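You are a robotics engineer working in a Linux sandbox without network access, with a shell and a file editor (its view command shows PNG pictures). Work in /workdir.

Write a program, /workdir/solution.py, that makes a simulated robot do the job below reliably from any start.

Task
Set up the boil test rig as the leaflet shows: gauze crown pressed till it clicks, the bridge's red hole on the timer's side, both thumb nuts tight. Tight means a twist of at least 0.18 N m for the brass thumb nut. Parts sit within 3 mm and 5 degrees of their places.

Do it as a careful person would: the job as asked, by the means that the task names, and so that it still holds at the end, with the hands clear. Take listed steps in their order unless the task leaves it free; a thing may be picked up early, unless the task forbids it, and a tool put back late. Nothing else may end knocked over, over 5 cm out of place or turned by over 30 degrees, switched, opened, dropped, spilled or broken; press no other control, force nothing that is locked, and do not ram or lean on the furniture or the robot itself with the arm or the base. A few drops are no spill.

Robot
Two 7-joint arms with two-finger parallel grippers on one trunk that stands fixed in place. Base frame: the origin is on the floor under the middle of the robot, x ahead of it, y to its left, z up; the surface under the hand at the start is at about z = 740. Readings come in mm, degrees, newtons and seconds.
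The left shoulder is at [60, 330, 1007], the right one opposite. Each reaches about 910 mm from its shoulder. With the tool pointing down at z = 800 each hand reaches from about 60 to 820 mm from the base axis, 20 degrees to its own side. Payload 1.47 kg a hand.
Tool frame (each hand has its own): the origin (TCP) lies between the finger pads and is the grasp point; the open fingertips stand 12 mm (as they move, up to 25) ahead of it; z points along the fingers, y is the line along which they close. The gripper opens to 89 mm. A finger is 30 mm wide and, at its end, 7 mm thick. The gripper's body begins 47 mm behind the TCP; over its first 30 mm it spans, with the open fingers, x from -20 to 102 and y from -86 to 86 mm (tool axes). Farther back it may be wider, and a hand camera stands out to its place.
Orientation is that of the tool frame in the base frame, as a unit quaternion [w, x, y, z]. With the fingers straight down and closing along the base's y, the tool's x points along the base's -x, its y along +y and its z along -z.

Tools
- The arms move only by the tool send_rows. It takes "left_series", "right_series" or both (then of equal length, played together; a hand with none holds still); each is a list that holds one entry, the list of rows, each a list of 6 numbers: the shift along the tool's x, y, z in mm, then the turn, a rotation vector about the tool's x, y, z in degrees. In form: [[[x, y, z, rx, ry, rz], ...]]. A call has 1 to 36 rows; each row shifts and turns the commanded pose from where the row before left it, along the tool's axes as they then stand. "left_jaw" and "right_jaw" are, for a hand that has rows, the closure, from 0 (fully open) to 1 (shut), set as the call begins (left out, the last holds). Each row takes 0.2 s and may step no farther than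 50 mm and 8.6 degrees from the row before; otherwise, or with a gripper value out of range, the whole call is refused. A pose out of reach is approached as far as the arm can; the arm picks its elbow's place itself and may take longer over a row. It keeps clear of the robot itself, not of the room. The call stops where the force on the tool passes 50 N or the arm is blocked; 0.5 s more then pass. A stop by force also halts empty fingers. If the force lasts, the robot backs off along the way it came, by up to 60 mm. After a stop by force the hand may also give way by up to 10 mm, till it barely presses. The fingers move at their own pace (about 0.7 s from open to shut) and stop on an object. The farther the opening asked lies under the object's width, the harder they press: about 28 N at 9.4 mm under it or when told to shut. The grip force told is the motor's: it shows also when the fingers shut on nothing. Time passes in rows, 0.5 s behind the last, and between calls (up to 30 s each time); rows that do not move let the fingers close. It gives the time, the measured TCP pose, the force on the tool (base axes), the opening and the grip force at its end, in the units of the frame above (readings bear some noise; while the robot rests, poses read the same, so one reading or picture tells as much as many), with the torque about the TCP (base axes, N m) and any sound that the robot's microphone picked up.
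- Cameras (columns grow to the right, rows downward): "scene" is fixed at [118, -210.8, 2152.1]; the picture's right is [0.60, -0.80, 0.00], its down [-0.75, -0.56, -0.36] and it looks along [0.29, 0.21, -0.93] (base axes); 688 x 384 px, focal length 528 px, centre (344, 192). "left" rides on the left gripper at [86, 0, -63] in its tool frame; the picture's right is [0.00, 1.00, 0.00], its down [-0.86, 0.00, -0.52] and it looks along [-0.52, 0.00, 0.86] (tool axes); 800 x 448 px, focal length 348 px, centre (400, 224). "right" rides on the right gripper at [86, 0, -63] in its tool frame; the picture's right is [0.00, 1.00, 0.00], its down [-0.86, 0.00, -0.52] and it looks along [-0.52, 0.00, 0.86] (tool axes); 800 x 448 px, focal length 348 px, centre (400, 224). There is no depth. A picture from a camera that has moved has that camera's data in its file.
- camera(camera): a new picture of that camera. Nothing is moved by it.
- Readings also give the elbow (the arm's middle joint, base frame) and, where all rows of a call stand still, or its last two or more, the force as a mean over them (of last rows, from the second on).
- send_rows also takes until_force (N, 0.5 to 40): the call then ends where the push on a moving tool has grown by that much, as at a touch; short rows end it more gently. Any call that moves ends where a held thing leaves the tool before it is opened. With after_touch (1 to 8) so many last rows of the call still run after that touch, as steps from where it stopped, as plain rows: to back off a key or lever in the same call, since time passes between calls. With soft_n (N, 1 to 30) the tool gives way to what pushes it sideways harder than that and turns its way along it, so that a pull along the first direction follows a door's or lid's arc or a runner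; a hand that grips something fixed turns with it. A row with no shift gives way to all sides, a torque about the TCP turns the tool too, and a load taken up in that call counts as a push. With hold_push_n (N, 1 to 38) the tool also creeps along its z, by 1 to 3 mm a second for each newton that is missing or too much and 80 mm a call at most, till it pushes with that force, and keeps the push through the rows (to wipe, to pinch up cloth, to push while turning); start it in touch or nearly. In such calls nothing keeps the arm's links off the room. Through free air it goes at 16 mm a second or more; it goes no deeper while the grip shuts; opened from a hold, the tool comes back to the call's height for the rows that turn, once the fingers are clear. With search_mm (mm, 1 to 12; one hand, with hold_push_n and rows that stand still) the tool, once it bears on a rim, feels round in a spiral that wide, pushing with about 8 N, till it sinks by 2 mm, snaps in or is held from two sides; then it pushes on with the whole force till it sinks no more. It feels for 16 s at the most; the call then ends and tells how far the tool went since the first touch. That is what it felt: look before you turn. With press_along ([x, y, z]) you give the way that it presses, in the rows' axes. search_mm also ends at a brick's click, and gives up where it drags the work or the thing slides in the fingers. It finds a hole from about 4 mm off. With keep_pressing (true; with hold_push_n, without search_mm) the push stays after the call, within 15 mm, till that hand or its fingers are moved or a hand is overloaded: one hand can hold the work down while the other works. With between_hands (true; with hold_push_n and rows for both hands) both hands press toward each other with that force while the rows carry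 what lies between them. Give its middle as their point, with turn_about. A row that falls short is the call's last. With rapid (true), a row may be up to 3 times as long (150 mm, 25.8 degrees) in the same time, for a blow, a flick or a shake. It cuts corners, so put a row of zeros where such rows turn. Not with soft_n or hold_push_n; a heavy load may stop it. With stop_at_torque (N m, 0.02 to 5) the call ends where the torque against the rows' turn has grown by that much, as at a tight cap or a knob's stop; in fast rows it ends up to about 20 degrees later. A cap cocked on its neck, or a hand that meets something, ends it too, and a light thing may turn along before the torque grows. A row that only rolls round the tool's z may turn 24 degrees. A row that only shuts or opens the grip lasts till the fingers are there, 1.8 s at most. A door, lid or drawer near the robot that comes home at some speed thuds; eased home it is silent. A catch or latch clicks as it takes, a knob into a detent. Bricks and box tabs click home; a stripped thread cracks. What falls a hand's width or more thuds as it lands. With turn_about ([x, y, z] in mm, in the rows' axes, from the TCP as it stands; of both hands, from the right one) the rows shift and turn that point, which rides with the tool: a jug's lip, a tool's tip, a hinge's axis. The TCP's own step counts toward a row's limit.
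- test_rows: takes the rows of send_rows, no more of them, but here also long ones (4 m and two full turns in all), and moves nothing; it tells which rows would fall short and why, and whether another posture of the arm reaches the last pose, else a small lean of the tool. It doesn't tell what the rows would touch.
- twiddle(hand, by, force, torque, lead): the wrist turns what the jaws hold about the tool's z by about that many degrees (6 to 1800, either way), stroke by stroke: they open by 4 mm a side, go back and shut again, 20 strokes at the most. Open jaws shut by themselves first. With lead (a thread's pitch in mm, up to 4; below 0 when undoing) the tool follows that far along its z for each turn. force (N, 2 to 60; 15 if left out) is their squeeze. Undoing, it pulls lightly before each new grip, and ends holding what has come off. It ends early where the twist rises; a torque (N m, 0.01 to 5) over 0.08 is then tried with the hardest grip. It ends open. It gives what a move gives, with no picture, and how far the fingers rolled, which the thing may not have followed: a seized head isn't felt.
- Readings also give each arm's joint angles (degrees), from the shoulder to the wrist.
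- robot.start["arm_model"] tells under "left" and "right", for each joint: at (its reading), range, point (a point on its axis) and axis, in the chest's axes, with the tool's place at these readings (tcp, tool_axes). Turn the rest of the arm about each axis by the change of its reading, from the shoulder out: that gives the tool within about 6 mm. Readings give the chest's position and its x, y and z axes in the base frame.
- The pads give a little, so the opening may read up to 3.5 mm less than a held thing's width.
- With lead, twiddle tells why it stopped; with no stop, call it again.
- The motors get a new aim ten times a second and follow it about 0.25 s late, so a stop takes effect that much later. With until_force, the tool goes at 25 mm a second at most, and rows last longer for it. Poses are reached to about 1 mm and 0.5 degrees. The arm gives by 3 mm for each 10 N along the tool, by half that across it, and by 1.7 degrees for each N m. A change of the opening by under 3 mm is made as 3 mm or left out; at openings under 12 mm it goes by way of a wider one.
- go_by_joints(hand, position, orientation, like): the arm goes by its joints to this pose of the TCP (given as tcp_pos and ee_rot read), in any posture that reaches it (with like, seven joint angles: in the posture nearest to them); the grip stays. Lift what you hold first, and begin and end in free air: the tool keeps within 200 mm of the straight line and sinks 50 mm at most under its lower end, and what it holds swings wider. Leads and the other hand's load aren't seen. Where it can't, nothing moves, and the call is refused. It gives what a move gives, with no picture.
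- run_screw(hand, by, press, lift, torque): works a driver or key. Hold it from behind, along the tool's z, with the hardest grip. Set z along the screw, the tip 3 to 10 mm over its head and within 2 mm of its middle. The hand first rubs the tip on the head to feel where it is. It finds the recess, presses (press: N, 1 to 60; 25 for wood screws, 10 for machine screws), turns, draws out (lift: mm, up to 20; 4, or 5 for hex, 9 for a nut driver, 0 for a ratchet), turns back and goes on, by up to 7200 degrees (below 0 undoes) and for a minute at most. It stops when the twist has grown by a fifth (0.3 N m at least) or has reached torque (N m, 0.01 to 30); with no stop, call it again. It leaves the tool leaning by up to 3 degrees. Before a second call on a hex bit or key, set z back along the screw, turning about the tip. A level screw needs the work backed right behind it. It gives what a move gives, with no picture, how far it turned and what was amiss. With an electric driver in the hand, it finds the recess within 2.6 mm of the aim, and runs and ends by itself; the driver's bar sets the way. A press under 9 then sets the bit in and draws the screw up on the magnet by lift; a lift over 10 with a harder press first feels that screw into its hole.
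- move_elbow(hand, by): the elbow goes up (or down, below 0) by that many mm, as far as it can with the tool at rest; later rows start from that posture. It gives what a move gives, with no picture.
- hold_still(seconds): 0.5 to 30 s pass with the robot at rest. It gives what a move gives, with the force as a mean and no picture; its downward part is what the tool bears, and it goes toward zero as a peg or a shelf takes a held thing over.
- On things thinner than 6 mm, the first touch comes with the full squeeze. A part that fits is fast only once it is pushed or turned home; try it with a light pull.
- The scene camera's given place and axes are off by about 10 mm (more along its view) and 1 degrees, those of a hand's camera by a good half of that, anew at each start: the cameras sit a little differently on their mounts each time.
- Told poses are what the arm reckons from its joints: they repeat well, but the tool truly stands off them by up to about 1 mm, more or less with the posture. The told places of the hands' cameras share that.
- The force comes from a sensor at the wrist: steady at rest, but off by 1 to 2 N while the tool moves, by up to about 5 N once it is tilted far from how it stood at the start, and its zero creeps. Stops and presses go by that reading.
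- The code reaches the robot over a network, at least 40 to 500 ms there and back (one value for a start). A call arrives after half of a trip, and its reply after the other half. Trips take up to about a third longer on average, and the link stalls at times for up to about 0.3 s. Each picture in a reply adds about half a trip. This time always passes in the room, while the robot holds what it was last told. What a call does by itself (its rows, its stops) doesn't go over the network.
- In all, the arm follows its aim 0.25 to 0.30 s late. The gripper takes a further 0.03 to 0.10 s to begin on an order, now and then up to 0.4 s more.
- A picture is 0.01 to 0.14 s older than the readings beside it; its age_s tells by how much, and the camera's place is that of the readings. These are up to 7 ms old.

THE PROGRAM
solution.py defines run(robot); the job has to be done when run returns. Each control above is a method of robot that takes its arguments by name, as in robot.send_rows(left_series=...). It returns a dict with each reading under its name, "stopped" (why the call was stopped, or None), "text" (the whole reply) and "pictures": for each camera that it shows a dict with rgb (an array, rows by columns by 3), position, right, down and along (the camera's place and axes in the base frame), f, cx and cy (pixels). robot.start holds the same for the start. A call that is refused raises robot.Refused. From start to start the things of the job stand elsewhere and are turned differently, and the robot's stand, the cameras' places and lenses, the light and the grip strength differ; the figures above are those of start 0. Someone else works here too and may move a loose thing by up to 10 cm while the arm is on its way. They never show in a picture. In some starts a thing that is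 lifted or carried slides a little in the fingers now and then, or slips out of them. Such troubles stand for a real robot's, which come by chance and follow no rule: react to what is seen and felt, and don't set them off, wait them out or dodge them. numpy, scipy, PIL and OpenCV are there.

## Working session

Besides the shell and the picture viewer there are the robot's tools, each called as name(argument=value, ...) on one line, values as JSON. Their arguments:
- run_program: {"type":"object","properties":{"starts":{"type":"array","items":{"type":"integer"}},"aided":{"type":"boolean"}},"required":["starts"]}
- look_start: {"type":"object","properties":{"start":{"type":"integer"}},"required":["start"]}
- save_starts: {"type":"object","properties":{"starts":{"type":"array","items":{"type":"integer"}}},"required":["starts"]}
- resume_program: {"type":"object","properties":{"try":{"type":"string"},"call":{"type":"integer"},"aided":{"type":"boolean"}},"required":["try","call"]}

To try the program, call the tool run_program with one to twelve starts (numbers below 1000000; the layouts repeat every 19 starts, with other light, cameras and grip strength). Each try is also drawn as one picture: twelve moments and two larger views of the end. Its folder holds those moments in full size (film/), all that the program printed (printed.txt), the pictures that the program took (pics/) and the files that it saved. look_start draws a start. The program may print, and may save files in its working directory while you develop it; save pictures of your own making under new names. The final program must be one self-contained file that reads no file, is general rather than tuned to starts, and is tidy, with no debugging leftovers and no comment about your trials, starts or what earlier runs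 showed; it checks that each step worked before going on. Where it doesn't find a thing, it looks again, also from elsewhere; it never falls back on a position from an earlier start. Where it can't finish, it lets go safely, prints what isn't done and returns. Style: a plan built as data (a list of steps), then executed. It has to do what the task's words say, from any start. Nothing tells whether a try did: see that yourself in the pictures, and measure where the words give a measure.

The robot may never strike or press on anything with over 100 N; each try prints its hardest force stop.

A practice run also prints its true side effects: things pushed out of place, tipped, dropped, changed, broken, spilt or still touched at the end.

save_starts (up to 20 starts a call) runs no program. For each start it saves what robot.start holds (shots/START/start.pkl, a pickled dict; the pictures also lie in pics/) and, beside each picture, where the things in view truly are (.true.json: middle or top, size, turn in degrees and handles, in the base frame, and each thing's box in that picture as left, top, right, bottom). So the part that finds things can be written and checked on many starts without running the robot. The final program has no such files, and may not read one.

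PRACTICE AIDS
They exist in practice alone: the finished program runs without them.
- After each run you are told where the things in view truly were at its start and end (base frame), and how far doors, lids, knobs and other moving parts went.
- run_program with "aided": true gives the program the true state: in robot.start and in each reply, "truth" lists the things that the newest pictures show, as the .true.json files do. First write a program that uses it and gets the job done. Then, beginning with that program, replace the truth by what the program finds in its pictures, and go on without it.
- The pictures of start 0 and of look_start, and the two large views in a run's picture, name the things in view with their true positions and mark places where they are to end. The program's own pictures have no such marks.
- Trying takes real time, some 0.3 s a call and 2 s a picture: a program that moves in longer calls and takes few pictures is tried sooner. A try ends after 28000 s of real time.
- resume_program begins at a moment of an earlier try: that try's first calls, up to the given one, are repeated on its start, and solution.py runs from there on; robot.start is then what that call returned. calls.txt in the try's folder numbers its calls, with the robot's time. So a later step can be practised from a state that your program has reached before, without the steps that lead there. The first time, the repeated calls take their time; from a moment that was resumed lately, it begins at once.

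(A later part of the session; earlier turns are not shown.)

```bash
cd /workdir; cat src/20_shapes.py src/25_models.py; cat dev/sets.py dev/svviews.py dev/surv.py dev/ed.py
```

```text
# ---------------------------------------------------------------- shapes

class Shape:
    """A rigid thing: edges to match, faces that hide them, and skin points with their colours."""

    def __init__(self, gap=2.0, span=180.0, backdrop=False):
        self.gap, self.span = gap, span
        self.backdrop = backdrop          # other things may lie on it or in front of it
        self.front = np.zeros(3)          # the side from which it is best seen, if there is one
        self.edges = np.zeros((0, 7))     # point, direction, thickness of a wire (below 0: a fine detail)
        self.walls = np.zeros((0, 4))     # radius, height, slope and thickness of round outlines
        self.cones = np.zeros((0, 4))     # faces round z, from (r, z) to (r, z)
        self.boxes = np.zeros((0, 2, 3))
        self.skin = np.zeros((0, 3))
        self.paint = np.zeros(0, "U8")

    @cached_property
    def middle(self):
        return self.skin.mean(0)

    @cached_property
    def radius(self):
        return np.linalg.norm(self.skin - self.middle, axis=1).max()

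    @cached_property
    def hull(self):
        return scattered(self.skin, 64)

    @cached_property
    def looks(self):
        """For each of the BEARINGS, a few samples to look for: point, direction and paint (-1 for an edge)."""
        table, paints = [], np.array([list(PAINTS).index(p) if p else -1 for p in self.paint])
        spots = np.c_[self.skin, 0 * self.skin, paints][paints >= 0]
        spots = spots[::len(spots) // 200 + 1]
        for eye in self.middle + 330 * BEARINGS:
            edges = self.outline(eye)
            edges = edges[edges[:, 6] >= 0]
            edges[:, 6] = -1
            edges, shown = (rows[~self.hides(rows[:, :3], eye)] for rows in (edges, spots))
            rows = np.resize(scattered(edges, 48), (48, 7))
            if len(shown) > len(spots) / 10:
                rows[3::4] = np.resize(scattered(shown, 12), (12, 7))
            table.append(rows)
        return np.array(table, np.float32)

    def edge(self, points, directions, thick=0.0):
        directions = np.broadcast_to(unit(np.asarray(directions, float)), points.shape)
        self.edges = np.vstack([self.edges, np.c_[points, directions, np.full(len(points), thick)]])
        return self.cover(points, "") if thick > 0 else self

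    def cover(self, points, colour):
        self.skin = np.vstack([self.skin, points])
        self.paint = np.r_[self.paint, np.full(len(points), colour)]
        return self

    def line(self, *corners, thick=0.0):
        for a, b in zip(corners, corners[1:]):
            self.edge(spaced(a, b, self.gap), np.subtract(b, a), thick)
        return self

    def frame(self, x0, y0, x1, y1, z):
        return self.line((x0, y0, z), (x1, y0, z), (x1, y1, z), (x0, y1, z), (x0, y0, z))

    def cage(self, lo, hi):
        for x in (lo[0], hi[0]):
            for y in (lo[1], hi[1]):
                self.line((x, y, lo[2]), (x, y, hi[2]))
        return self.frame(*lo[:2], *hi[:2], lo[2]).frame(*lo[:2], *hi[:2], hi[2])

    def spokes(self, r, gap):
        a = spaced(-self.span, self.span, min(np.degrees(gap / max(r, .1)), 30))
        return np.c_[np.cos(np.radians(a)), np.sin(np.radians(a)), 0 * a]

    def ring(self, r, z, at=(0, 0), thick=0.0):
        out = self.spokes(r, self.gap)
        return self.edge(r * out + (*at, z), np.cross(Z, out), thick)

    def spot(self, r0, r1, z, colour, at=(0, 0)):
        for r in spaced(r0, r1, 3):
            self.cover(r * self.spokes(r, 3) + (*at, z), colour)
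        return self

    def lathe(self, *profile, colour=""):
        """Faces round z. The profile runs up the outside; a third number 0 marks a faint corner."""
        for (r0, z0, *_), (r1, z1, *_) in zip(profile, profile[1:]):
            self.cones = np.vstack([self.cones, (r0, z0, r1, z1 + .01 * (z0 == z1))])
            for r, z in np.vstack([spaced((r0, z0), (r1, z1), 3), (r0, z0), (r1, z1)]):
                self.cover(r * self.spokes(r, 3) + z * Z, colour if (r, z) not in ((r0, z0), (r1, z1)) else "")
            if z1 - z0 > 3:
                self.walls = np.vstack([self.walls] + [
                    (r, z, (r1 - r0) / (z1 - z0), 0) for r, z in spaced((r0, z0), (r1, z1), self.gap)])
        for r, z, *faint in profile:
            if r and not faint:
                self.ring(r, z)
        return self

    def block(self, lo, hi, colour="", edges=True):
        box = np.array([lo, hi], float)
        self.boxes = np.vstack([self.boxes, box[None]])
        axes = [np.linspace(a, b, int((b - a) / (1.5 * self.gap)) + 2) for a, b in box.T]
        grid = np.stack(np.meshgrid(*axes), -1).reshape(-1, 3)
        faces = (grid[:, None] == box).sum((1, 2))
        self.cover(grid[faces == 1], colour).cover(grid[faces > 1], "")
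        return self.cage(lo, hi) if edges else self

    def well(self, at, inner, wall, z0, z1):
        """Four walls round a rectangular opening."""
        at, inner = np.array(at, float), np.array(inner, float) / 2
        a, b, c, d = at - inner - wall, at - inner, at + inner, at + inner + wall
        for lo, hi in ((a, (b[0], d[1])), ((c[0], a[1]), d), (a, (d[0], b[1])), ((a[0], c[1]), d)):
            self.block((*lo, z0), (*hi, z1), edges=False)
        return self.cage((*b, z0), (*c, z1)).cage((*a, z0), (*d, z1))

    def outline(self, eye):
        """The edges together with the outlines of the round faces, as seen from a point."""
        r, z, slope, thick = self.walls.T
        cos = (r + slope * (eye[2] - z)) / max(np.hypot(*eye[:2]), 1e-6)
        rows = [self.edges]
        for side in (1, -1):
            a = np.arctan2(eye[1], eye[0]) + side * np.arccos(np.clip(cos, -1, 1))
            out = np.c_[np.cos(a), np.sin(a), 0 * a]
            real = (np.abs(cos) < .95) & (out[:, 0] >= np.cos(np.radians(self.span)))
            rows.append(np.c_[r[:, None] * out + np.outer(z, Z), unit(slope[:, None] * out + Z), thick][real])
        return np.vstack(rows)

    def hides(self, points, eye):
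        """Which points the shape hides from an eye; all in the shape's own frame."""
        ray = eye - points
        start = points + 1.5 * unit(ray)
        hidden = through_boxes(start, ray, self.boxes + [[.05], [-.05]])
        r0, z0, r1, z1 = self.cones.T[:, :, None]
        slope = (r1 - r0) / (z1 - z0)
        r, dr = r0 + slope * (start[:, 2] - z0) - .05, slope * ray[:, 2]
        a = (ray[:, :2] ** 2).sum(1) - dr ** 2 + 1e-9
        b = (start[:, :2] * ray[:, :2]).sum(1) - r * dr
        square = b * b - a * ((start[:, :2] ** 2).sum(1) - r ** 2)
        for sign in (1, -1):
            t = (sign * np.sqrt(np.abs(square)) - b) / a
            z = start[:, 2] + t * ray[:, 2]
            within = start[:, 0] + t * ray[:, 0] >= np.abs(r + t * dr) * np.cos(np.radians(self.span)) - .01
            hidden |= ((square > 0) & (t > 0) & (t < 1) & ((z - z0) * (z - z1) < 0) & within).any(0)
        return hidden


SOCKET_Y, RED_Y, FRAME_AT = 95.0, -47.0, (-53.0, -90.0)
SOCKETS, HOLDERS = ((0, SOCKET_Y), (0, -SOCKET_Y)), ((-85, -255), (-85, -325))    # the posts' square wells
BOARD_Z, BENCH_Z, BOARD = -10.0, -22.0, np.array([(-230.0, -380.0), (90.0, 380.0)])

# Colours against the board's wood, as logarithms of red / green, blue / green and brightness: middle, spread.
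PAINTS = {
    "blue": ((-.55, .9, -.6), (.3, .3, 1.2)), "red": ((.8, .25, -.5), (.3, .2, 1.2)),
    "brown": ((.28, -.05, -.8), (.11, .22, .7)), "brass": ((.09, -.5, -.3), (.14, .25, 1.2)),
    "yellow": ((.02, -.9, -.2), (.18, .4, 1.2)), "cream": ((-.11, .16, .25), (.05, .07, .5)),
    "steel": ((-.18, .32, .3), (.06, .09, .7)), "black": ((-.1, .2, -1.3), (.15, .2, .45)),
}


def plate_shape():
    """The base plate. Its frame is the rig's: z = 0 on its face, the timer's side towards -y."""
    s = Shape(gap=3, backdrop=True).frame(-74.6, -119.6, 74.6, 119.6, 0)
    s.block((-74.6, -119.6, -10), (74.6, 119.6, 0), "steel", edges=False)
    for r0, r1, h in ((30, 33.45, 3.35), (55.05, 57.05, 6.15), (62.25, 64.65, 6.15)):
        s.lathe((r1, 0), (r1, h), (r0, h), (r0, 0))
    for y in (SOCKET_Y, -SOCKET_Y):
        s.block((-11.1, y - 11.1, 0), (11.1, y + 11.1, 25.7), edges=False).frame(-7.2, y - 7.2, 7.2, y + 7.2, 25.8)
        s.cage((-11.1, y - 11.1, 0), (11.1, y + 11.1, 28))
    return s.well(FRAME_AT, (31.7, 45.7), 2.65, 0, 4.85)


def board_shape():
    """What is fixed to the board: the strips round the plate, the thermometers' rack and the posts' holders."""
    s = Shape(gap=3, backdrop=True).well((0, 0), (152, 242), 8, BOARD_Z, -2)
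    s.block((-30, -355, BOARD_Z), (75, -325, 40))
    for at in HOLDERS:
        s.well(at, (17, 17), 5.7, BOARD_Z, 10)
    rim = Shape().frame(*BOARD.ravel(), BOARD_Z).edges[:, :3]
    return s.cover(rim, "").cover(rim + (BENCH_Z - BOARD_Z) * Z, "")


def leaflet_shape():
    """The card that leans behind the board; upright, with the printed side towards -x."""
    return Shape(gap=6).block((0, -210, 0), (2, 210, 297), "steel")


def stand_shape():
    s = Shape(gap=4.14)
    for z in np.linspace(.4, 62.5, 6):
        s.ring(35.55, z, thick=1.1)
    for foot in 35.55 * spin(Z, np.arange(10, 360, 20)) @ X:
        s.line(foot, foot + 62.5 * Z, thick=1.1)
    s.gap = 1.0    # only the two rods tell how it is turned, so they count for more
    return s.line((-16, -31, 55.2), (-16, 31, 55.2), thick=2.1).line((16, -31, 55.2), (16, 31, 55.2), thick=2.1)


def pot_shape():
    s = Shape().lathe((0, 0), (33.5, 0), (31.4, 51, 0), (31.6, 58.4), (28.8, 58.4), (28.8, 51, 0), (31, 3, 0))
    s.lathe((31, 3, 0), (0, 3), colour="steel")
    s.front = X
    return s.line((32, 0, 47.6), (46.5, 0, 43.2), (47.8, 0, 29.4), (33, 0, 18.1), thick=3.9)


def screen_shape():
    s = Shape(gap=3, span=86.1).lathe((59.6, 0), (59.6, 84, 0)).ring(59.6, 84, thick=1.2)
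    for out in spin(Z, [-s.span, s.span]) @ X:
        s.line(59.6 * out, 59.6 * out + 84 * Z, thick=1.0)
    for R in spin(Z, spaced(-s.span, s.span, 14.3)):
        hole = R @ spin(X, np.arange(0, 360, 45))
        s.edge(R @ (59.6, 0, 16) + hole @ (3.2 * Y), hole @ Z, thick=-1)
    return s


def post_shape():
    return Shape().block((-6.8, -6.8, 0), (6.8, 6.8, 140), "black").lathe((4, 140, 0), (4, 157), (0, 157))


def bridge_shape():
    s = Shape().block((-14.9, -110, 0), (14.9, 110, 9.8))
    for y in (SOCKET_Y, -SOCKET_Y):
        s.ring(4.75, 9.8, (0, y))
    for y, colour in ((0, "blue"), (RED_Y, "red")):
        s.ring(11.7, 9.8, (0, y)).ring(2.4, 9.8, (0, y)).spot(4, 10, 9.8, colour, (0, y))
    return s


def thermometer_shape(length, colour):
    hub, back, face = length - 17.8, length - 11.9, length + .15
    s = Shape().lathe((0, back), (16.2, back), (16.85, back + .9, 0), (16.85, length - .9, 0), (16.1, length), colour=colour)
    s.lathe((16.1, length, 0), (14.2, face), (0, face), colour="steel").lathe((0, hub), (5.9, hub), (5.9, back, 0))
    return s.line((0, 0, 3), (0, 0, hub), thick=3.7).lathe((0, 0), (1.85, 4, 0))


def timer_shape():
    s = Shape().block((-14.5, -21.5, .7), (14.5, 21.5, 17.5), "yellow").frame(-2.6, -17, 11.5, 17, 18)
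    return s.ring(3.3, 18, (-9, 9.65)).ring(3.3, 18, (-9, -9.65))


SHAPES = {
    "plate": plate_shape(),
    "board": board_shape(),
    "leaflet": leaflet_shape(),
    "pad": Shape().lathe((0, 0), (28.4, 0), (28.9, 12), (25.5, 12), (25.5, 8.2), (0, 8.2), colour="cream"),
    "cup": Shape().lathe((0, .3), (24.2, .3), (24.2, 16.3), (22.8, 16.3), (22.8, 1.5), (0, 1.5), colour="blue")
                  .ring(25.2, 10.5, thick=2),
    "wick": Shape().lathe((0, 0), (20, 0, 0), (21.5, 1.5), (21.5, 20.5), (20, 22, 0), (0, 22), colour="black"),
    "crown": Shape().lathe((26.3, .4), (26.3, 16, 0)).lathe((26.3, 16), (15, 16), colour="brown")
                    .lathe((15, 16, 0), (0, 16)),
    "stand": stand_shape(),
    "pot": pot_shape(),
    "lid": Shape().lathe((0, 0), (28, 0), (28, 6, 0), (31.7, 6, 0), (31.7, 8), (7.8, 8, 0), colour="steel")
                  .lathe((7.8, 8), (8.5, 24.2), (5.5, 24.2), (4, 0, 0)),
    "screen": screen_shape(),
    "post": post_shape(),
    "bridge": bridge_shape(),
    "nut": Shape().lathe((4.5, 0, 0), (8, 0), (8, 5.9, 0), (15, 5.9), (14.6, 15), (4.5, 15), (4.5, 0, 0), colour="brass"),
    "blue": thermometer_shape(94, "blue"),
    "red": thermometer_shape(116, "red"),
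    "timer": timer_shape(),
}


# How each thing can rest, as tilts about its y, and the turn about its z after which it looks the same (0: any).
RESTS = {
    "plate": ((0,), 360), "leaflet": ((30,), 360), "pad": ((0, 180), 0), "cup": ((0, 180, 90), 0),
    "wick": ((0, 90), 0), "crown": ((0, 180), 0), "stand": ((0, 180, 90), 180), "pot": ((0, 180, 90), 360),
    "lid": ((0, 147), 0), "screen": ((0, 90, -90, 45), 360), "post": ((0, 90), 90), "bridge": ((0, 180), 360),
    "nut": ((0, 180, 90), 0), "blue": ((0, 90, 80, 180), 0), "red": ((0, 90, 82, 180), 0), "timer": ((0, 180, 90), 360),
}


def twins(yaws=(0,), height=0.0):
    """Turns about z and, for a thing of that height, the same turns upside down."""
    turns = pose(spin(Z, yaws))
    return np.vstack([turns, turns @ swing(spin(X, 180), height / 2 * Z)]) if height else turns


# Turns after which a thing looks nearly the same.
TWINS = {
    "pad": twins(height=12), "cup": twins(height=16.6), "wick": twins(height=22), "crown": twins(height=16.4),
    "stand": twins(range(0, 180, 5), 62.9), "pot": twins(range(0, 360, 6)), "screen": twins(height=84),
    "post": twins(range(0, 90, 6)), "bridge": twins((0, 180), 9.8), "timer": twins((0, 180), 18.2),
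}


def ground(points):
    """Height of the bench, the board or the plate under points."""
    xy = points[..., :2]
    height = np.where(((xy > BOARD[0]) & (xy < BOARD[1])).all(-1), BOARD_Z, BENCH_Z)
    return np.where((np.abs(xy) < (75, 120)).all(-1), 0, height)


def finger_reach(width):
    """How far the fingertips stand ahead of the TCP; they swing on links."""
    return np.sqrt(55 ** 2 - (width / 2 - 9) ** 2) - 30


def gripper_boxes(width):
    """The hand as boxes in the tool frame; the first two are the pads."""
    h, t = width / 2, finger_reach(width)
    finger = np.array([((-15.5, h, t - 39), (15.5, h + 7, t)), ((-8, h + 6, t - 40), (8, h + 13, t - 9)),
                       ((-15, h + 1, t - 52), (15, h + 20, t - 37)), ((-15, max(h - 12, 5), -52), (15, h + 29, t - 46)),
                       ((-8, 0, -90), (8, h + 40, t - 57)), ((-8, 0, -90), (8, min(h + 53, 86), t - 64))])
    other = np.sort(finger * (1, -1, 1), axis=1)
    body = [((-26, -52, -90), (31, 52, -46)), ((-39, -52, -160), (39, 52, -90)), ((-61, -20, -121), (-25, 20, -79)),
            ((68, -17, -98), (108, 17, -57)), ((30, -7, -128), (80, 7, -80)), ((-48, -48, -290), (48, 48, -150))]
    return np.vstack([np.stack([finger, other], 1).reshape(-1, 2, 3), body])


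"""recorded view sets: sets(kind, name, runs) yields (run, n, T_after, views, scene, truth)"""
import re
def sets(kind,name,*runs):
    for run in sorted(sum([glob.glob('/workdir/runs/'+r+'*') for r in runs],[])):
        if not os.path.exists(run+'/pics.pkl'): continue
        log=open(run+'/log.txt').read();run=run.split('/')[-1];P=runpics(run);ns=[r['n'] for r in P.recs]
        for m in re.finditer(r'(\d+) +< '+('locate 3views' if kind=='locate' else kind)+' <'+name+r' \[([^\]]*)\]',log):
            n=int(m[1]);mid=np.array(m[2].split(),float)
            if n not in ns[:-1]: continue
            i=ns.index(n);vs=[P[k] for k in ns[i-(2 if kind=='locate' else 1):i+1]];things=P.recs[i+1]['things']
            k=min((k for k,t in enumerate(things) if t[0]==name),key=lambda k:np.linalg.norm(middles_of(SHAPES[name],things[k][1])-mid))
            tr=[t for t in P.recs[i]['truth'] or [] if NAMES.get(t['name'])==name]
            yield run.replace('_start','/'),n,things[k][1],vs,[(SHAPES[t[0]],t[1]) for j,t in enumerate(P.recs[i]['things']) if j!=k],tr
            P.clear()
def survey_views(run):
    P=runpics(run);hands={h:[r['n'] for r in P.recs if not r['things'] and r['hand']==h] for h in('right','left')};out=[]
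    for h in hands:
        last=[r for r in P.recs if r['n']==hands[h][-1]][0]
        for n in hands[h][-5:]:
            v=P[n];v.camera.mount=last['mount'];v.camera.wood=last['wood'];v.tool=inverse(last['rig'])@v.rec['rig']@v.tool;out.append(v)
    things=[r for r in P.recs if len(r['things'])>19][0]['things']
    return out,things,P
"""dev/surv.py RUN... : replays the survey's search; prints misses"""
import resource
exec(open('/workdir/dev/core.py').read())
for run in sys.argv[1:]:
    P=runpics(run);t0=time.process_time()
    hands={h:[r['n'] for r in P.recs if not r['things'] and r['hand']==h] for h in('right','left')}
    truth={(NAMES[t['name']],tuple(np.round(t['centre'],-1))):np.array(t['centre']) for r in P.recs if not r['things'] for t in r['truth'] or [] if t['name'] in NAMES}
    class A:
        class robot:
            hold_still=staticmethod(lambda **k:None)
        def __init__(s,h): s.hand=h
        def weigh(s): pass
    j=Job.__new__(Job);j.arms=[A('right'),A('left')]
    def fix(n,h):
        v=P[n];del P[n];last=[r for r in P.recs if r['n']==hands[h][-1]][0];v.camera.mount=last['mount'];v.camera.wood=last['wood'];v.tool=inverse(last['rig'])@v.rec['rig']@v.tool;return v
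    j.calibrate=lambda a:[fix(n,a.hand) for n in hands[a.hand][-14:-9]];j.overview=lambda a:[fix(n,a.hand) for n in hands[a.hand][-5:]];j.locate=lambda t:None
    j.survey();rig=P.recs[-1]['rig'];out=[]
    for t in j.things[3:]:
        c=carry(rig@t.pose,bbox(t.name));d=min([np.linalg.norm(c-x) for k,x in truth.items() if k[0]==t.name],default=-1)
        if t.lost or d>6: out.append('%s%s %.0f'%(t.name,' LOST'*bool(t.lost),d))
    old=[T for n,T,l in [r for r in P.recs if r['things']][0]['things'] if n=='leaflet'][0]
    print(run,'%.0fs %dMB'%(time.process_time()-t0,resource.getrusage(0).ru_maxrss//1024),'leaflet %.1f %.1f'%apart(old,j.things[2].pose),out,flush=True)
def sub(p,a,b):
    p='/workdir/src/'+p if '/' not in p else p
    import glob
    p=glob.glob(p+'*')[0]
    s=open(p).read();assert s.count(a)==1,(p,a,s.count(a));open(p,'w').write(s.replace(a,b))
```

```bash
cd /workdir; cat src/10_geometry.py; cat dev/core.py dev/plan.py dev/chk2.py dev/harness.py dev/build.sh; ls runs | tr '\n' ' '; df -h /workdir | tail -1
```

```text
"""Sets up the boil test rig, part by part, in the order of the leaflet.

The hand cameras find each part by fitting a model of its edges to the pictures. Each step of PLAN
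picks a grip that suits both where the part lies and where it goes, measures the part in the hand,
feels it into its seat and checks the result. Lengths are in mm, angles in degrees, poses are 4x4.
"""
from copy import copy
from dataclasses import dataclass
from functools import cached_property
from itertools import product

import cv2
import numpy as np
from scipy.optimize import least_squares
from scipy.spatial import cKDTree
from scipy.spatial.transform import Rotation

X, Y, Z = np.eye(3)


# ---------------------------------------------------------------- geometry

def unit(v):
    return v / np.maximum(np.linalg.norm(v, axis=-1, keepdims=True), 1e-9)


def spin(axis, degrees):
    """Rotation about an axis, by one angle or by each of many."""
    k = np.cross(np.eye(3), unit(np.asarray(axis, float)))
    a = np.radians(np.asarray(degrees, float))[..., None, None]
    return np.eye(3) + np.sin(a) * k + (1 - np.cos(a)) * (k @ k)


def turn_by(vector):
    return Rotation.from_rotvec(vector, degrees=True).as_matrix()


def turn_of(R):
    return Rotation.from_matrix(R).as_rotvec(degrees=True)


def turn_onto(a, b):
    """The smallest rotation that takes direction a onto direction b."""
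    axis = np.cross(a, b)
    return spin(axis if np.linalg.norm(axis) > 1e-6 else np.cross(a, [.6, .8, 0]), angle(a, b))


def angle(a, b):
    return np.degrees(np.arccos(np.clip(np.sum(unit(a) * unit(b), -1), -1, 1)))


def pose(R=np.eye(3), p=(0, 0, 0)):
    R, p = np.asarray(R, float), np.asarray(p, float)
    T = np.zeros(np.broadcast_shapes(R.shape[:-2], p.shape[:-1]) + (4, 4))
    T[..., :3, :3], T[..., :3, 3], T[..., 3, 3] = R, p, 1
    return T


def shift(p):
    return pose(p=p)


def swing(R, point):
    """The motion that turns by R about a point."""
    return pose(R, point - R @ point)


def inverse(T):
    return np.linalg.inv(T)


def carry(T, points):
    return np.asarray(points) @ T[:3, :3].T + T[:3, 3]


def blend(A, B, share):
    """The pose that lies a share of the way from A to B."""
    turn = turn_of(B[:3, :3] @ A[:3, :3].T)
    return pose(turn_by(turn * share) @ A[:3, :3], A[:3, 3] + share * (B[:3, 3] - A[:3, 3]))


def apart(A, B):
    """Distance and angle between two poses."""
    return np.linalg.norm(A[:3, 3] - B[:3, 3]), np.linalg.norm(turn_of(A[:3, :3].T @ B[:3, :3]))


def spaced(a, b, gap):
    """Points from a to b, about a gap apart, that leave out the ends."""
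    a, b = np.asarray(a, float), np.asarray(b, float)
    n = max(1, round(np.linalg.norm(b - a) / gap))
    return a + np.multiply.outer((np.arange(n) + .5) / n, b - a)


def scattered(rows, count):
    """Up to so many of the rows, whose points lie far apart; the first ones lie farthest."""
    picks, gap = [], np.linalg.norm(rows[:, :3] - rows[:, :3].sum(0) / max(len(rows), 1), axis=1) + 1e3
    for _ in range(min(count, len(rows))):
        picks.append(gap.argmax())
        gap = np.minimum(gap, np.linalg.norm(rows[:, :3] - rows[picks[-1], :3], axis=1))
    return rows[picks]


def thinned(points, gap):
    """One of the points from each cell of a grid."""
    return points[np.unique((points // gap) @ (1e6, 1e3, 1), return_index=True)[1]]


def sphere(count):
    """Directions spread evenly all round."""
    z, a = spaced(-1, 1, 2 / count), np.arange(count) * np.pi * (3 - 5 ** .5)
    return np.c_[np.sqrt(1 - z * z) * np.cos(a), np.sqrt(1 - z * z) * np.sin(a), z]


BEARINGS = sphere(120)


def through_boxes(start, ray, boxes):
    """Whether each stretch from start to start + ray passes through one of the boxes."""
    ray = np.where(np.abs(ray) < 1e-9, 1e-9, ray)
    t = (boxes[:, :, None] - start) / ray
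    return (np.maximum(t.min(1).max(-1), 0) < np.minimum(t.max(1).min(-1), 1)).any(0)


def outside_boxes(points, boxes):
    """Distance of each point from each box."""
    gaps = (np.maximum(np.maximum(boxes[:, :1, k] - p, p - boxes[:, 1:, k]), 0) for k, p in enumerate(points.T.copy()))
    return np.sqrt(sum(gap * gap for gap in gaps))


import glob,pickle,time,sys,os,json
for _f in sorted(glob.glob('/workdir/src/*.py')): exec(compile(open(_f).read(),_f,'exec'))
np.set_printoptions(precision=2,suppress=True,linewidth=170)
def tool_of(state,h):
    q=state[h+'_ee_rot'];return pose(Rotation.from_quat([*q[1:],q[0]]).as_matrix(),state[h+'_tcp_pos'])
def load(path,cal=None):
    log=pickle.load(open(path,'rb'));cams={l['hand']:Camera(l['pic'],tool_of(l['state'],l['hand'])) for l in log[:2]}
    if cal is not None:
        for c,v in zip(cams.values(),cal): c.mount=c.told@pose(turn_by(v[3:]),v[:3])
    vs=[View(l['pic'],cams[l['hand']],Camera(l['pic'],np.eye(4)).told@inverse(cams[l['hand']].told),l['state'][l['hand']+'_grip_width']) for l in log]
    for v,l in zip(vs,log): v.name=l['name'];v.hand=l['hand']
    return vs,cams,log
def vec(T): return np.r_[T[:3,3],turn_of(T[:3,:3])]
def overlay(view,things,box=None,sc=3,scene=(),pad=12,size=None,label=''):
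    P=[]
    for shape,T in things:
        e=view.edges(shape,T,scene)
        if len(e):
            _,_,st,off=view.match(e,T,1.5);P.append(np.c_[view.project(carry(T,e[:,:3]))[0],st*np.exp(-(off/.9)**2)])
    P=np.vstack(P) if P else np.zeros((0,3))
    if box is None:
        uv=np.vstack([view.project(carry(T,s.skin))[0] for s,T in things]);c=(uv.min(0)+uv.max(0))/2;h=np.ptp(uv,axis=0).max()/2+pad
        box=(*(c-h),*(c+h))
        if size: sc=size/(2*h)
    w,h=int(round((box[2]-box[0])*sc)),int(round((box[3]-box[1])*sc))
    im=cv2.warpAffine(view.rgb[:,:,::-1].copy(),np.array([[sc,0,-box[0]*sc],[0,sc,-box[1]*sc]],float),(w,h),flags=cv2.INTER_CUBIC)
    im=(255*(im/255.)**.75).astype('u1')
    for u,v,g in P: cv2.circle(im,(int(16*(u-box[0])*sc),int(16*(v-box[1])*sc)),12,(0,255,0) if g>.4 else (0,0,255),-1,cv2.LINE_AA,4)
    cv2.putText(im,label,(2,11),0,.4,(0,255,255),1)
    return im
def grid(ims,cols,out='/tmp/a.png'):
    h=max(i.shape[0] for i in ims);w=max(i.shape[1] for i in ims)
    ims=[np.pad(i,((0,h-i.shape[0]),(0,w-i.shape[1]),(0,0))) for i in ims]
    while len(ims)%cols: ims.append(ims[0]*0)
    cv2.imwrite(out,np.vstack([np.hstack(ims[i:i+cols]) for i in range(0,len(ims),cols)]))
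NAMES={'cream heat pad':'pad','blue burner cup':'cup','black felt wick':'wick','tall mesh pot stand':'stand','tapered test pot':'pot','vented test pot lid':'lid','half windscreen':'screen','square post':'post','thermometer bridge':'bridge','blue dial thermometer':'blue','red dial thermometer':'red','yellow timer':'timer','gauze crown':'crown','brass thumb nut':'nut'}
def truths(log):
    out={}
    for l in log:
        for t in l['truth'] or []: out[(NAMES.get(t['name'],t['name']),tuple(t['centre']))]=t
    return [(k[0],t) for k,t in sorted(out.items())]
def ortho(view,T,ra,rb,sc,step=10,gamma=.7,lines=True):
    """picture on the xy plane of T; columns = x, rows = y"""
    A,B=np.meshgrid(np.arange(ra[0],ra[1],1/sc),np.arange(rb[0],rb[1],1/sc))
    uv=view.project(carry(T,np.stack([A,B,0*A],-1)))[0].astype('f4')
    im=cv2.remap(np.ascontiguousarray(view.rgb[:,:,::-1]),uv,None,cv2.INTER_CUBIC)
    im=(255*(im/255.)**gamma).astype('u1')
    if not lines: return im
    ov=im.copy()
    for t in range(-(-ra[0]//step)*step,ra[1],step): cv2.line(ov,(int((t-ra[0])*sc),0),(int((t-ra[0])*sc),9999),(0,255,0),1)
    for t in range(-(-rb[0]//step)*step,rb[1],step): cv2.line(ov,(0,int((t-rb[0])*sc)),(9999,int((t-rb[0])*sc)),(0,255,0),1)
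    im=cv2.addWeighted(im,.8,ov,.2,0);g2=step*(1 if step*sc>34 else 2)
    for t in range(-(-ra[0]//g2)*g2,ra[1],g2): cv2.putText(im,str(t),(int((t-ra[0])*sc)+1,10),0,.35,(0,255,255),1)
    for t in range(-(-rb[0]//g2)*g2,rb[1],g2): cv2.putText(im,str(t),(0,int((t-rb[0])*sc)-1),0,.35,(0,255,255),1)
    return im
def refine_dims(builder,p,groups,reaches=(2,1.5,1.5,1.2,1.2),sigma=1.,slack=(5,5)):
    """groups: list of [T, views, scene]; joint fit of dims and poses"""
    keys=list(p);x=np.array([p[k] for k in keys],float);x0=x.copy();n=len(x)
    for reach in reaches:
        sh=builder(**dict(zip(keys,x)));alt=[]
        for i in range(n):
            for d in (.003,-.003):
                a=builder(**dict(zip(keys,x+d*np.eye(n)[i])))
                if a.edges.shape==sh.edges.shape and a.walls.shape==sh.walls.shape: alt.append((a,d));break
        Hs=np.eye(n)/sigma**2;gs=(x-x0)/sigma**2;back=[];sup=[]
        for g in groups:
            T,views,scene=g;H=np.zeros((n+6,n+6));b=np.zeros(n+6);H[n:,n:]=np.diag(1/np.repeat(slack,6//len(slack)).astype(float)**2)
            for v in views:
                eye=carry(inverse(T),v.pose[:3,3]);E=sh.outline(eye);m=v.sees(carry(T,E[:,:3]),[(sh,T),*scene])
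                if not m.any():continue
                found,normal,st,off=v.match(E[m],T,reach);P=carry(T,E[m,:3]);err,sl,_=v.misfit(P,found,normal);sl=sl@v.pose[:3,:3].T
                J=[]
                for a,d in alt:
                    A=a.outline(eye);J.append((((A[m,:3]-E[m,:3])@T[:3,:3].T)*sl).sum(1)/d if A.shape==E.shape else 0*err)
                J=np.c_[np.array(J).T,sl,np.radians(np.cross(P-T[:3,3],sl))];w=st/(1+(err/(.5*reach))**2)**2
                H+=J.T@(J*w[:,None]);b+=J.T@(w*err);sup.append(st*np.exp(-(off/.9)**2))
            Di=np.linalg.inv(H[n:,n:]);Hs+=H[:n,:n]-H[:n,n:]@Di@H[n:,:n];gs+=b[:n]-H[:n,n:]@Di@b[n:];back.append((Di,H[n:,:n],b[n:]))
        dx=-1.4*np.linalg.solve(Hs,gs);x+=dx
        for g,(Di,B,b) in zip(groups,back):
            s=-Di@(b+B@dx);g[0]=shift(s[:3])@swing(turn_by(s[3:]),g[0][:3,3])@g[0]
    print('support %.3f'%np.concatenate(sup).mean(),{k:round(float(v),2) for k,v in zip(keys,x)})
    return dict(zip(keys,x))
def rig_of(log):
    posts=[t['centre'] for l in log for t in l['truth'] or [] if t['name']=='square post'][:2]
    return shift([posts[0][0]+85,max(p[1] for p in posts)+255,762])
def percal(vs,C,names,height=762,hands=('left','right'),report=False):
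    sh=SHAPES['plate'];out=[]
    for h in hands:
        pv=[v for v in vs if v.hand==h and v.name in names]
        for it in range(2):
            Ts=[max((fit(sh,shift(d)@C,[v],reaches=(3,2,1.5),slack=(2,.3)) for d in([0,0,0],[1.5,0,0],[-1.5,0,0],[0,1.5,0],[0,-1.5,0])[:5 if it==0 else 1]),key=lambda T:support(sh,T,[v])) for v in pv]
            sup=[support(sh,T,[v])[0] for v,T in zip(pv,Ts)]
            C1=calibrate(pv,Ts,height)
            if it==0:C=C1
        if report: print(h,vec(C1),vec(pv[0].camera.mount),np.array(sup),np.array([support(sh,C1,[v])[0] for v in pv]))
        out.append(np.r_[vec(pv[0].camera.mount),vec(C1)])
    return np.array(out)

def rigload(path,cal):
    """views in the rig frame"""
    cal=np.load(cal);vs,cams,log=load(path,cal[:,:6])
    for v in vs:
        c=cal[int(v.hand=='right'),6:];B=inverse(pose(turn_by(c[3:]),c[:3]));v.tool=B@v.tool
    C=rig_of(log)[:3,3];tr=[(n,dict(t,centre=np.array(t['centre'])-C)) for n,t in truths(log)]
    return vs,tr
def survey(s): return rigload(f'survey/{s}.pkl',f'dev/rig_s{s}.npy')
def true_pose(n,t):
    """pose of an upright part from truth"""
    R=spin(Z,t['yaw']+90);m=bbox(n)
    return pose(R,t['centre']-R@m)
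def best_fit(sh,Ts,views,scene=(),**kw): return max((fit(sh,T,views,scene,**kw) for T in Ts),key=lambda T:support(sh,T,views,scene)[0])
def set_wood(vs):
    g=np.stack(np.meshgrid(np.arange(-220,85,5),np.arange(-370,370,5),[-10]),-1).reshape(-1,3);g=g[(abs(g[:,1])>135)|(g[:,0]<-160)]
    for v in vs[:2]: v.camera.wood=np.median(sample(v.rgb,v.project(g[v.sees(g,())])[0]),0)

def bbox(n): return (SHAPES[n].skin.min(0)+SHAPES[n].skin.max(0))/2
def runpics(run):
    """views of a dev run by call number; each has .rec (load, hold, things, truth)"""
    run=glob.glob(f'/workdir/runs/{run}*')[0];recs=pickle.load(open(run+'/pics.pkl','rb'));files=sorted(glob.glob(run+'/pics/*_[lr]*.png'),key=lambda f:int(os.path.basename(f).split('_')[0]))[-len(recs):]
    class D(dict):
        def __missing__(s,n):
            r,f=[(r,f) for r,f in zip(recs,files) if r['n']==n][0];c=Camera(r['pic'],r['rig']@r['tool']);c.mount=r['mount'];c.wood=r['wood'];tool=r['tool']
            if int(os.path.basename(run)[:3])<12:
                M,B={'right':([81.53,-2.65,-69.05,-24.65,-23.67,87.51],[.76,-.74,.32,.05,.05,-.27]),'left':([88.71,1.06,-65.96,-24.6,-24.8,87.39],[.31,-.16,-.03,-.13,.01,.16])}[r['hand']]
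                c.mount=pose(turn_by(M[3:]),M[:3]);tool=pose(turn_by(B[3:]),B[:3])@tool
            v=View(dict(r['pic'],rgb=cv2.imread(f)[:,:,::-1]),c,tool,r['width']);v.rec=r;v.file=f;s[n]=v;return v
    d=D();d.recs=recs;return d
def scene_of(v,*but): return [(SHAPES[n],T) for n,T,l in v.rec['things'] if n not in but]
def thing_of(v,name,near=None): return min((T for n,T,l in v.rec['things'] if n==name),key=lambda T:0 if near is None else np.linalg.norm(T[:3,3]-near))
def full(v,things,scene=(),sc=1,label=''): return overlay(v,things,(0,0,800,448),sc,scene,label=label)
exec(open('dev/core.py').read())
def job_of(s):
    class Rb: start=pickle.load(open(f'shots/{s}/start.pkl','rb'))
    j=Job(Rb);C=rig_of(pickle.load(open(f'survey/{s}.pkl','rb')))
    for a in j.arms: a.rig=C
    j.things=[Thing("plate", np.eye(4), False), Thing("board", np.eye(4), False)]+[Thing(n,T,n!='leaflet') for n,T,b in pickle.load(open(f'dev/det/det{s}.pkl','rb'))]
    return j
def pitch_of(T,tool):
    R=(inverse(T)@tool)[:3,:3];return np.degrees(np.arctan2(-R[2,0],-R[2,2]))
if __name__=='__main__':
  for s in eval(sys.argv[1]):
    j=job_of(s);out=[];t=time.time()
    for step in PLAN:
        c=[x for x in j.things if x.name==step.part and x.loose]
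        x=min(c,key=lambda x:len(c)>1 and j.link(x,*j.ends(x,step),True).cost);o=step.part[:3]+':'
        for _ in range(5 if len(sys.argv)<3 or step.part in sys.argv[2:] else 0):
            try: m=j.plan(x,step)
            except Trouble: o+='NONE%s'%[[int(np.isfinite(a[0]).sum()) for a in e] for e in j.ends(x,step)];break
            o+='%s%.0f/p%d'%(m.arm.hand[0],m.cost,round(pitch_of(x.pose,m.take)))
            if m.seats: break
            x.pose=m.leave@inverse(m.take)@x.pose;o+='w%d(l%d/%d t%d)>'%(m.width,angle(m.take[:3,2],-Z),angle(m.leave[:3,2],-Z),angle(x.pose[:3,2],Z))
        if len(o)>4: out.append(o)
        x.pose=step.pose;x.loose=False
    print(s,'%ds'%(time.time()-t),*out,flush=True)
import re,sys,glob
exec(open('/workdir/dev/core.py').read())
rows={}
for f in sum([glob.glob(f'/workdir/runs/{p}*/log.txt') for p in sys.argv[1:]],[]):
    step=None;low=None
    for l in open(f):
        m=re.search(r"CHECKPOINT (\d+)",l)
        if m: step=int(m[1])
        m=re.search(r'< lower (\S+)',l)
        if m: low=float(m[1])
        m=re.search(r'< check <(\w+) \[([^\]]*)\] t(\d+)> off (\S+) (\S+) err\[([^\]]*)\]',l)
        if m:
            s=PLAN[step];nom=middles_of(SHAPES[s.part],s.pose)
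            rows.setdefault(step,[]).append(np.r_[np.array(m[2].split(),float)-nom,float(m[4]),float(m[5]),np.array(m[6].split(),float),low])
for k,r in sorted(rows.items()):
    r=np.array(r);ok=r[:,3]<6;r=r[ok];true=r[:,:2]-r[:,5:7]
    print('%-7s n%d'%(PLAN[k].part,len(r)),'meas mean',r[:,:3].mean(0).round(1),'sd',r[:,:3].std(0).round(1),'maxoff',r[:,3].max(),'maxang',r[:,4].max(),'true mean',true.mean(0).round(1),'max',np.linalg.norm(true,axis=1).max().round(1),'low %.1f sd %.1f'%(r[:,-1].mean(),r[:,-1].std()))


# ================= dev harness
import pickle as _pk, time as _tm, traceback as _tb, sys as _sys, os as _os, re as _re
np.set_printoptions(precision=1,suppress=True,linewidth=250)
_log=open('log.txt','w');_S=dict(n=0,depth=0,t0=_tm.time(),pics=[],job=None,t=0,truth=None,sup=[])
_NAMES={'cream heat pad':'pad','blue burner cup':'cup','black felt wick':'wick','tall mesh pot stand':'stand','tapered test pot':'pot','vented test pot lid':'lid','half windscreen':'screen','square post':'post','thermometer bridge':'bridge','blue dial thermometer':'blue','red dial thermometer':'red','yellow timer':'timer','gauze crown':'crown','brass thumb nut':'nut'}
def _say(*a): _log.write(_re.sub(r'(?<=\S) +',' ',('%4d %s'%(_S['n'],' '*_S['depth'])+' '.join(map(str,a)))).replace('[ ','[')+'\n');_log.flush()
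_print=print
def print(*a):
    _say('PRINT',*a)
    if a[0]!='Done:': _print(*[str(x)[:160] for x in a])
    _S.setdefault('said',[]).append(a)
    if _S['said'][-4:]==[a]*4: raise KeyboardInterrupt
def _vec(T): return np.r_[T[:3,3],turn_of(T[:3,:3])]
def _err(name,T):
    s=SHAPES[name].skin;c=carry(_S['job'].arms[0].rig@T,(s.min(0)+s.max(0))/2);ts=[t for t in _S['truth'] or [] if _NAMES.get(t['name'])==name]
    if not ts: return ''
    t=min(ts,key=lambda t:np.linalg.norm(c-t['centre']));return 'err%s t%.0f/%d'%((c-t['centre']).round(1),angle(T[:3,2],Z),t['tilt'])
def _fmt(v):
    if isinstance(v,np.ndarray): return str(_vec(v)) if v.shape==(4,4) else str(v) if v.size<9 else 'arr%s'%(v.shape,)
    if isinstance(v,(float,np.floating)): return '%.2f'%v
    if isinstance(v,list) and v and type(v[0]).__name__=='View': return '%dviews'%len(v)
    if isinstance(v,(tuple,list)): return '('+' '.join(_fmt(x) for x in v[:8])+')'
    n=type(v).__name__
    if n=='Thing': return '<%s %s t%.0f>'%(v.name,v.middle.round(1),angle(v.pose[:3,2],Z))
    if n=='Arm': return v.hand
    if n=='Step': return repr(v.text[:14])
    if n=='Move':
        R=(inverse(v.thing.pose)@v.take)[:3,:3]
        return 'Move(%s %s c%.1f w%.0f p%.0f lean%.0f/%.0f %s)'%(v.arm.hand,v.thing.name,v.cost,v.width,np.degrees(np.arctan2(-R[2,0],-R[2,2])),angle(v.take[:3,2],-Z),angle(v.leave[:3,2],-Z),'seat' if v.seats else 'STAGE')
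    return n if n in('View','Job','Search','Shape') else str(v)
class _Proxy:
    def __init__(s,r): s.r=r;s.start=r.start;s.Refused=r.Refused
    def __getattr__(s,name):
        def call(**kw):
            _S['n']+=1
            try: r=getattr(s.r,name)(**kw)
            except s.r.Refused as e: _say('REFUSED',name,e);raise
            _S['t']=r.get('time',_S['t'])
            if name=='camera':
                h=kw['camera'];a=[a for a in _S['job'].arms if a.hand==h][0];p=dict(r['pictures'][h]);p.pop('rgb');_S['truth']=r.get('truth')
                _S['pics'].append(dict(n=_S['n'],hand=h,pic=p,truth=r.get('truth'),tool=a.tool,width=a.width,rig=a.rig,mount=a.camera.mount,wood=a.camera.wood,load=a.load and a.load.name,hold=a.hold,things=[(t.name,t.pose,t.loose) for t in _S['job'].things]))
                return r
            h=_S['h']=kw.get('hand') or ('left' if 'left_series' in kw else 'right' if 'right_series' in kw else _S['h']);a=[a for a in _S['job'].arms if a.hand==h][0]
            extra=[_re.sub(r' \((left|right) hand\): the force on the tool changed by as much.*',' TOUCH',x)[:400] for x in r['text'].split('\n') if x and not x.startswith(('left_','right_','chest','time')) and 'joints allow a turn' not in x]
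            opts={k:(np.round(v,2) if k!='hand' else v) for k,v in kw.items() if 'series' not in k and k not in('position','orientation','like','press_along','hand')}
            if h+'_tcp_pos' in r and (opts.keys()-{h+'_jaw'} or extra or r['stopped'] or len(kw.get(h+'_series',[[]])[0])<2 or VERBOSE):
                _say('.',h[0],name.replace('send_rows',''),*['%s=%s'%kv for kv in opts.items()],'p',carry(inverse(a.rig),r[h+'_tcp_pos']).round(1),'F',np.array(r[h+'_contact_force']),'w',r[h+'_grip_width'],r[h+'_grasp_force'],*extra,*(['STOPPED=',r['stopped'],'T',r[h+'_ft_torque']] if name=='twiddle' else []),*(['J',r[h+'_joint angles']] if VERBOSE else []))
            return r
        return call
def _trace(cls,name,before=False,post=None):
    f=getattr(cls,name,None)
    if f is None: return
    def g(*a,**k):
        args=' '.join(_fmt(x) for x in a[1:])
        if before: _say('>',name,args,'[%.0fs/%.0fs]'%(_S['t'],_tm.time()-_S['t0']))
        _S['depth']+=1;_S['sup']=[];r=None
        try: r=f(*a,**k)
        finally:
            _S['depth']-=1
            if not before or r is not None or post: _say('<',name,'' if before or post else args,_fmt(r) if r is not None and type(r).__name__!='View' else '',post(*a) if post else '',*_S['sup'][:7]);_S['sup']=[]
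        return r
    setattr(cls,name,g)
_support=support
def support(shape,T,views,scene=()):
    r=_support(shape,T,views,scene);f=_sys._getframe(1)
    while f.f_code.co_name.startswith('<'): f=f.f_back
    if f.f_code.co_name in('take','calibrate'): _say('support','%.2f/%d'%r,_vec(T)[:3])
    elif f.f_code.co_name not in('belief','best','missing'): _S['sup'].append('%.2f'%r[0]+('/%d'%r[1])*(not _S['sup']))
    return r
VERBOSE=False;RESUME=None;STOP=None
for _n in 'do take nudge lay insert survey review tighten press'.split(): _trace(Job,_n,True)
_trace(Job,'calibrate',True,lambda j,a:'%s %s'%(_vec(a.rig),_vec(inverse(a.camera.told)@a.camera.mount)))
_trace(Job,'locate',False,lambda j,t:_fmt(t)+_err(t.name,t.pose))
_trace(Job,'examine',False,lambda j,t,v:'')
_trace(Job,'inspect',False,lambda j,a,**k:'%s %s'%(_vec(inverse(a.hold)),_err(a.load.name,a.tool@a.hold)))
_trace(Job,'check',False,lambda j,a,t,s:_fmt(t)+' off %.1f %.1f '%apart(nearest_alike(t.name,s.pose,t.pose),t.pose)+_err(t.name,t.pose))
for _n in 'seat_of lower catch'.split(): _trace(Job,_n,False,lambda *a:'')
_ft=Job.foot
def _foot(job,arm,tool,widths):
    T=_ft(job,arm,tool,widths)
    if apart(T,tool)[0]>1 and angle(tool[:3,2],-Z)>3: _say('foot',arm.hand[0],_vec(tool)[:3],'lean %.0f back %.0f'%(angle(tool[:3,2],-Z),apart(T,tool)[0]))
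    return T
Job.foot=_foot
_ms=Job.missing
def _missing(job,thing,views):
    r=_ms(job,thing,views)
    if r: _say('MISSING',_fmt(thing),_err(thing.name,thing.pose))
    return r
Job.missing=_missing
_sw=Job.swing_to
def _swing(job,arm,goal,*a,**k):
    try: return _sw(job,arm,goal,*a,**k)
    except Trouble: _say('SWING FAILED goal',_vec(goal),'at',_vec(arm.tool),'J',arm.reading('joint angles'),'want',arm.solve(goal[None],30)[0][0],arm.reply['text'][:300].replace('\n',' | '));raise
Job.swing_to=_swing
def _checkpoint(job,k):
    _pk.dump(dict(k=k,n=_S['n'],things=[(t.name,t.pose,t.loose,t.clicked) for t in job.things],arms=[dict({f:getattr(a,f) for f in('rig','zero','pivots','axes','tip')},mount=a.camera.mount,wood=a.camera.wood,reply={x:y for x,y in a.reply.items() if x!='pictures'}) for a in job.arms]),open('ck%d.pkl'%k,'wb'))
    _pk.dump(_S['pics'],open('pics.pkl','wb'));_say('CHECKPOINT',k)
_init=Job.__init__
def _newinit(s,robot):
    _S['job']=s
    if RESUME: robot.start=_pk.load(open('/workdir/shots/0/start.pkl','rb'))
    _init(s,robot)
Job.__init__=_newinit
_survey=Job.survey
def _newsurvey(job):
    if not RESUME:
        _survey(job);_say(*[_fmt(t) for t in job.things[3:]]);return True
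    c=_pk.load(open('/workdir/runs/'+RESUME,'rb'));_S['n']=c['n'];_S['k0']=c['k']
    job.things=[Thing(t[0],t[1],None,t[3]) for t in c['things']]
    for s in PLAN[:c['k']]: min((t for t,u in zip(job.things,c['things']) if t.name==s.part and not u[2]),key=lambda t:np.linalg.norm(t.middle-middles_of(t.shape,s.pose))).step=s
    for a,d in zip(job.arms,c['arms']):
        a.camera.mount=d.pop('mount');a.camera.wood=d.pop('wood');a.__dict__.update(d)
    return True
_unfold=Job.unfold
Job.unfold=lambda job: RESUME or _unfold(job)
Job.survey=_newsurvey
_do=Job.do
def _newdo(job,step):
    k=PLAN.index(step)
    _checkpoint(job,k)
    if k==STOP: raise KeyboardInterrupt
    return _do(job,step)
Job.do=_newdo
_run=run
def run(robot):
    try: _run(_Proxy(robot))
    except KeyboardInterrupt: pass
    except BaseException: _say(_tb.format_exc());_print('EXC',_tb.format_exc()[-300:])
    _pk.dump(_S['pics'],open('pics.pkl','wb'));_print('calls',_S['n'],'sim %.0f real %.0f cpu %.0f'%(_S['t'],_tm.time()-_S['t0'],_tm.process_time()))
PROFILE=False
_run2=run
def run(robot):
    if not PROFILE: return _run2(robot)
    import cProfile,resource
    p=cProfile.Profile(_tm.process_time);p.runcall(_run2,robot);p.dump_stats('prof.out');_print('rss',resource.getrusage(0).ru_maxrss//1024)
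#!/bin/bash
# dev build: src + harness + extra python lines given as arguments
cd /workdir; cat src/*.py dev/harness.py > solution.py; for l in "$@"; do echo "$l" >> solution.py; done; python3 -m py_compile solution.py && rm -rf __pycache__
002_start0 003_start0 004_start2 005_start2 006_start1 006_start10 006_start5 007_start0 007_start11 007_start12 007_start13 007_start14 007_start2 007_start3 007_start4 007_start6 007_start7 007_start8 007_start9 008_start15 008_start16 008_start17 008_start18 009_start13 009_start8 009_start9 010_start7 011_start7 012_start0 012_start10 012_start13 012_start4 013_start4 014_start0 014_start10 014_start13 014_start4 015_start10 016_start10 017_start0 017_start10 017_start2 017_start4 017_start5 017_start6 017_start7 017_start8 018_start10 018_start2 018_start5 018_start6 019_start6 020_start10 021_start10 022_start10 023_start10 024_start0 024_start4 024_start7 024_start8 025_start1 025_start11 025_start17 025_start7 026_start22 026_start28 026_start31 026_start32 026_start33 026_start34 026_start35 026_start37 027_start31 028_start38 028_start40 028_start41 028_start43 028_start44 028_start48 028_start53 028_start54 029_start39 029_start42 029_start45 029_start46 029_start47 029_start49 029_start51 029_start52 029_start55 029_start56 029_start63 029_start67 030_start39 030_start44 030_start45 030_start46 030_start47 030_start48 030_start49 030_start51 030_start52 030_start55 030_start56 030_start63 /dev/vda        252G  8.1G   74G  10% /
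```

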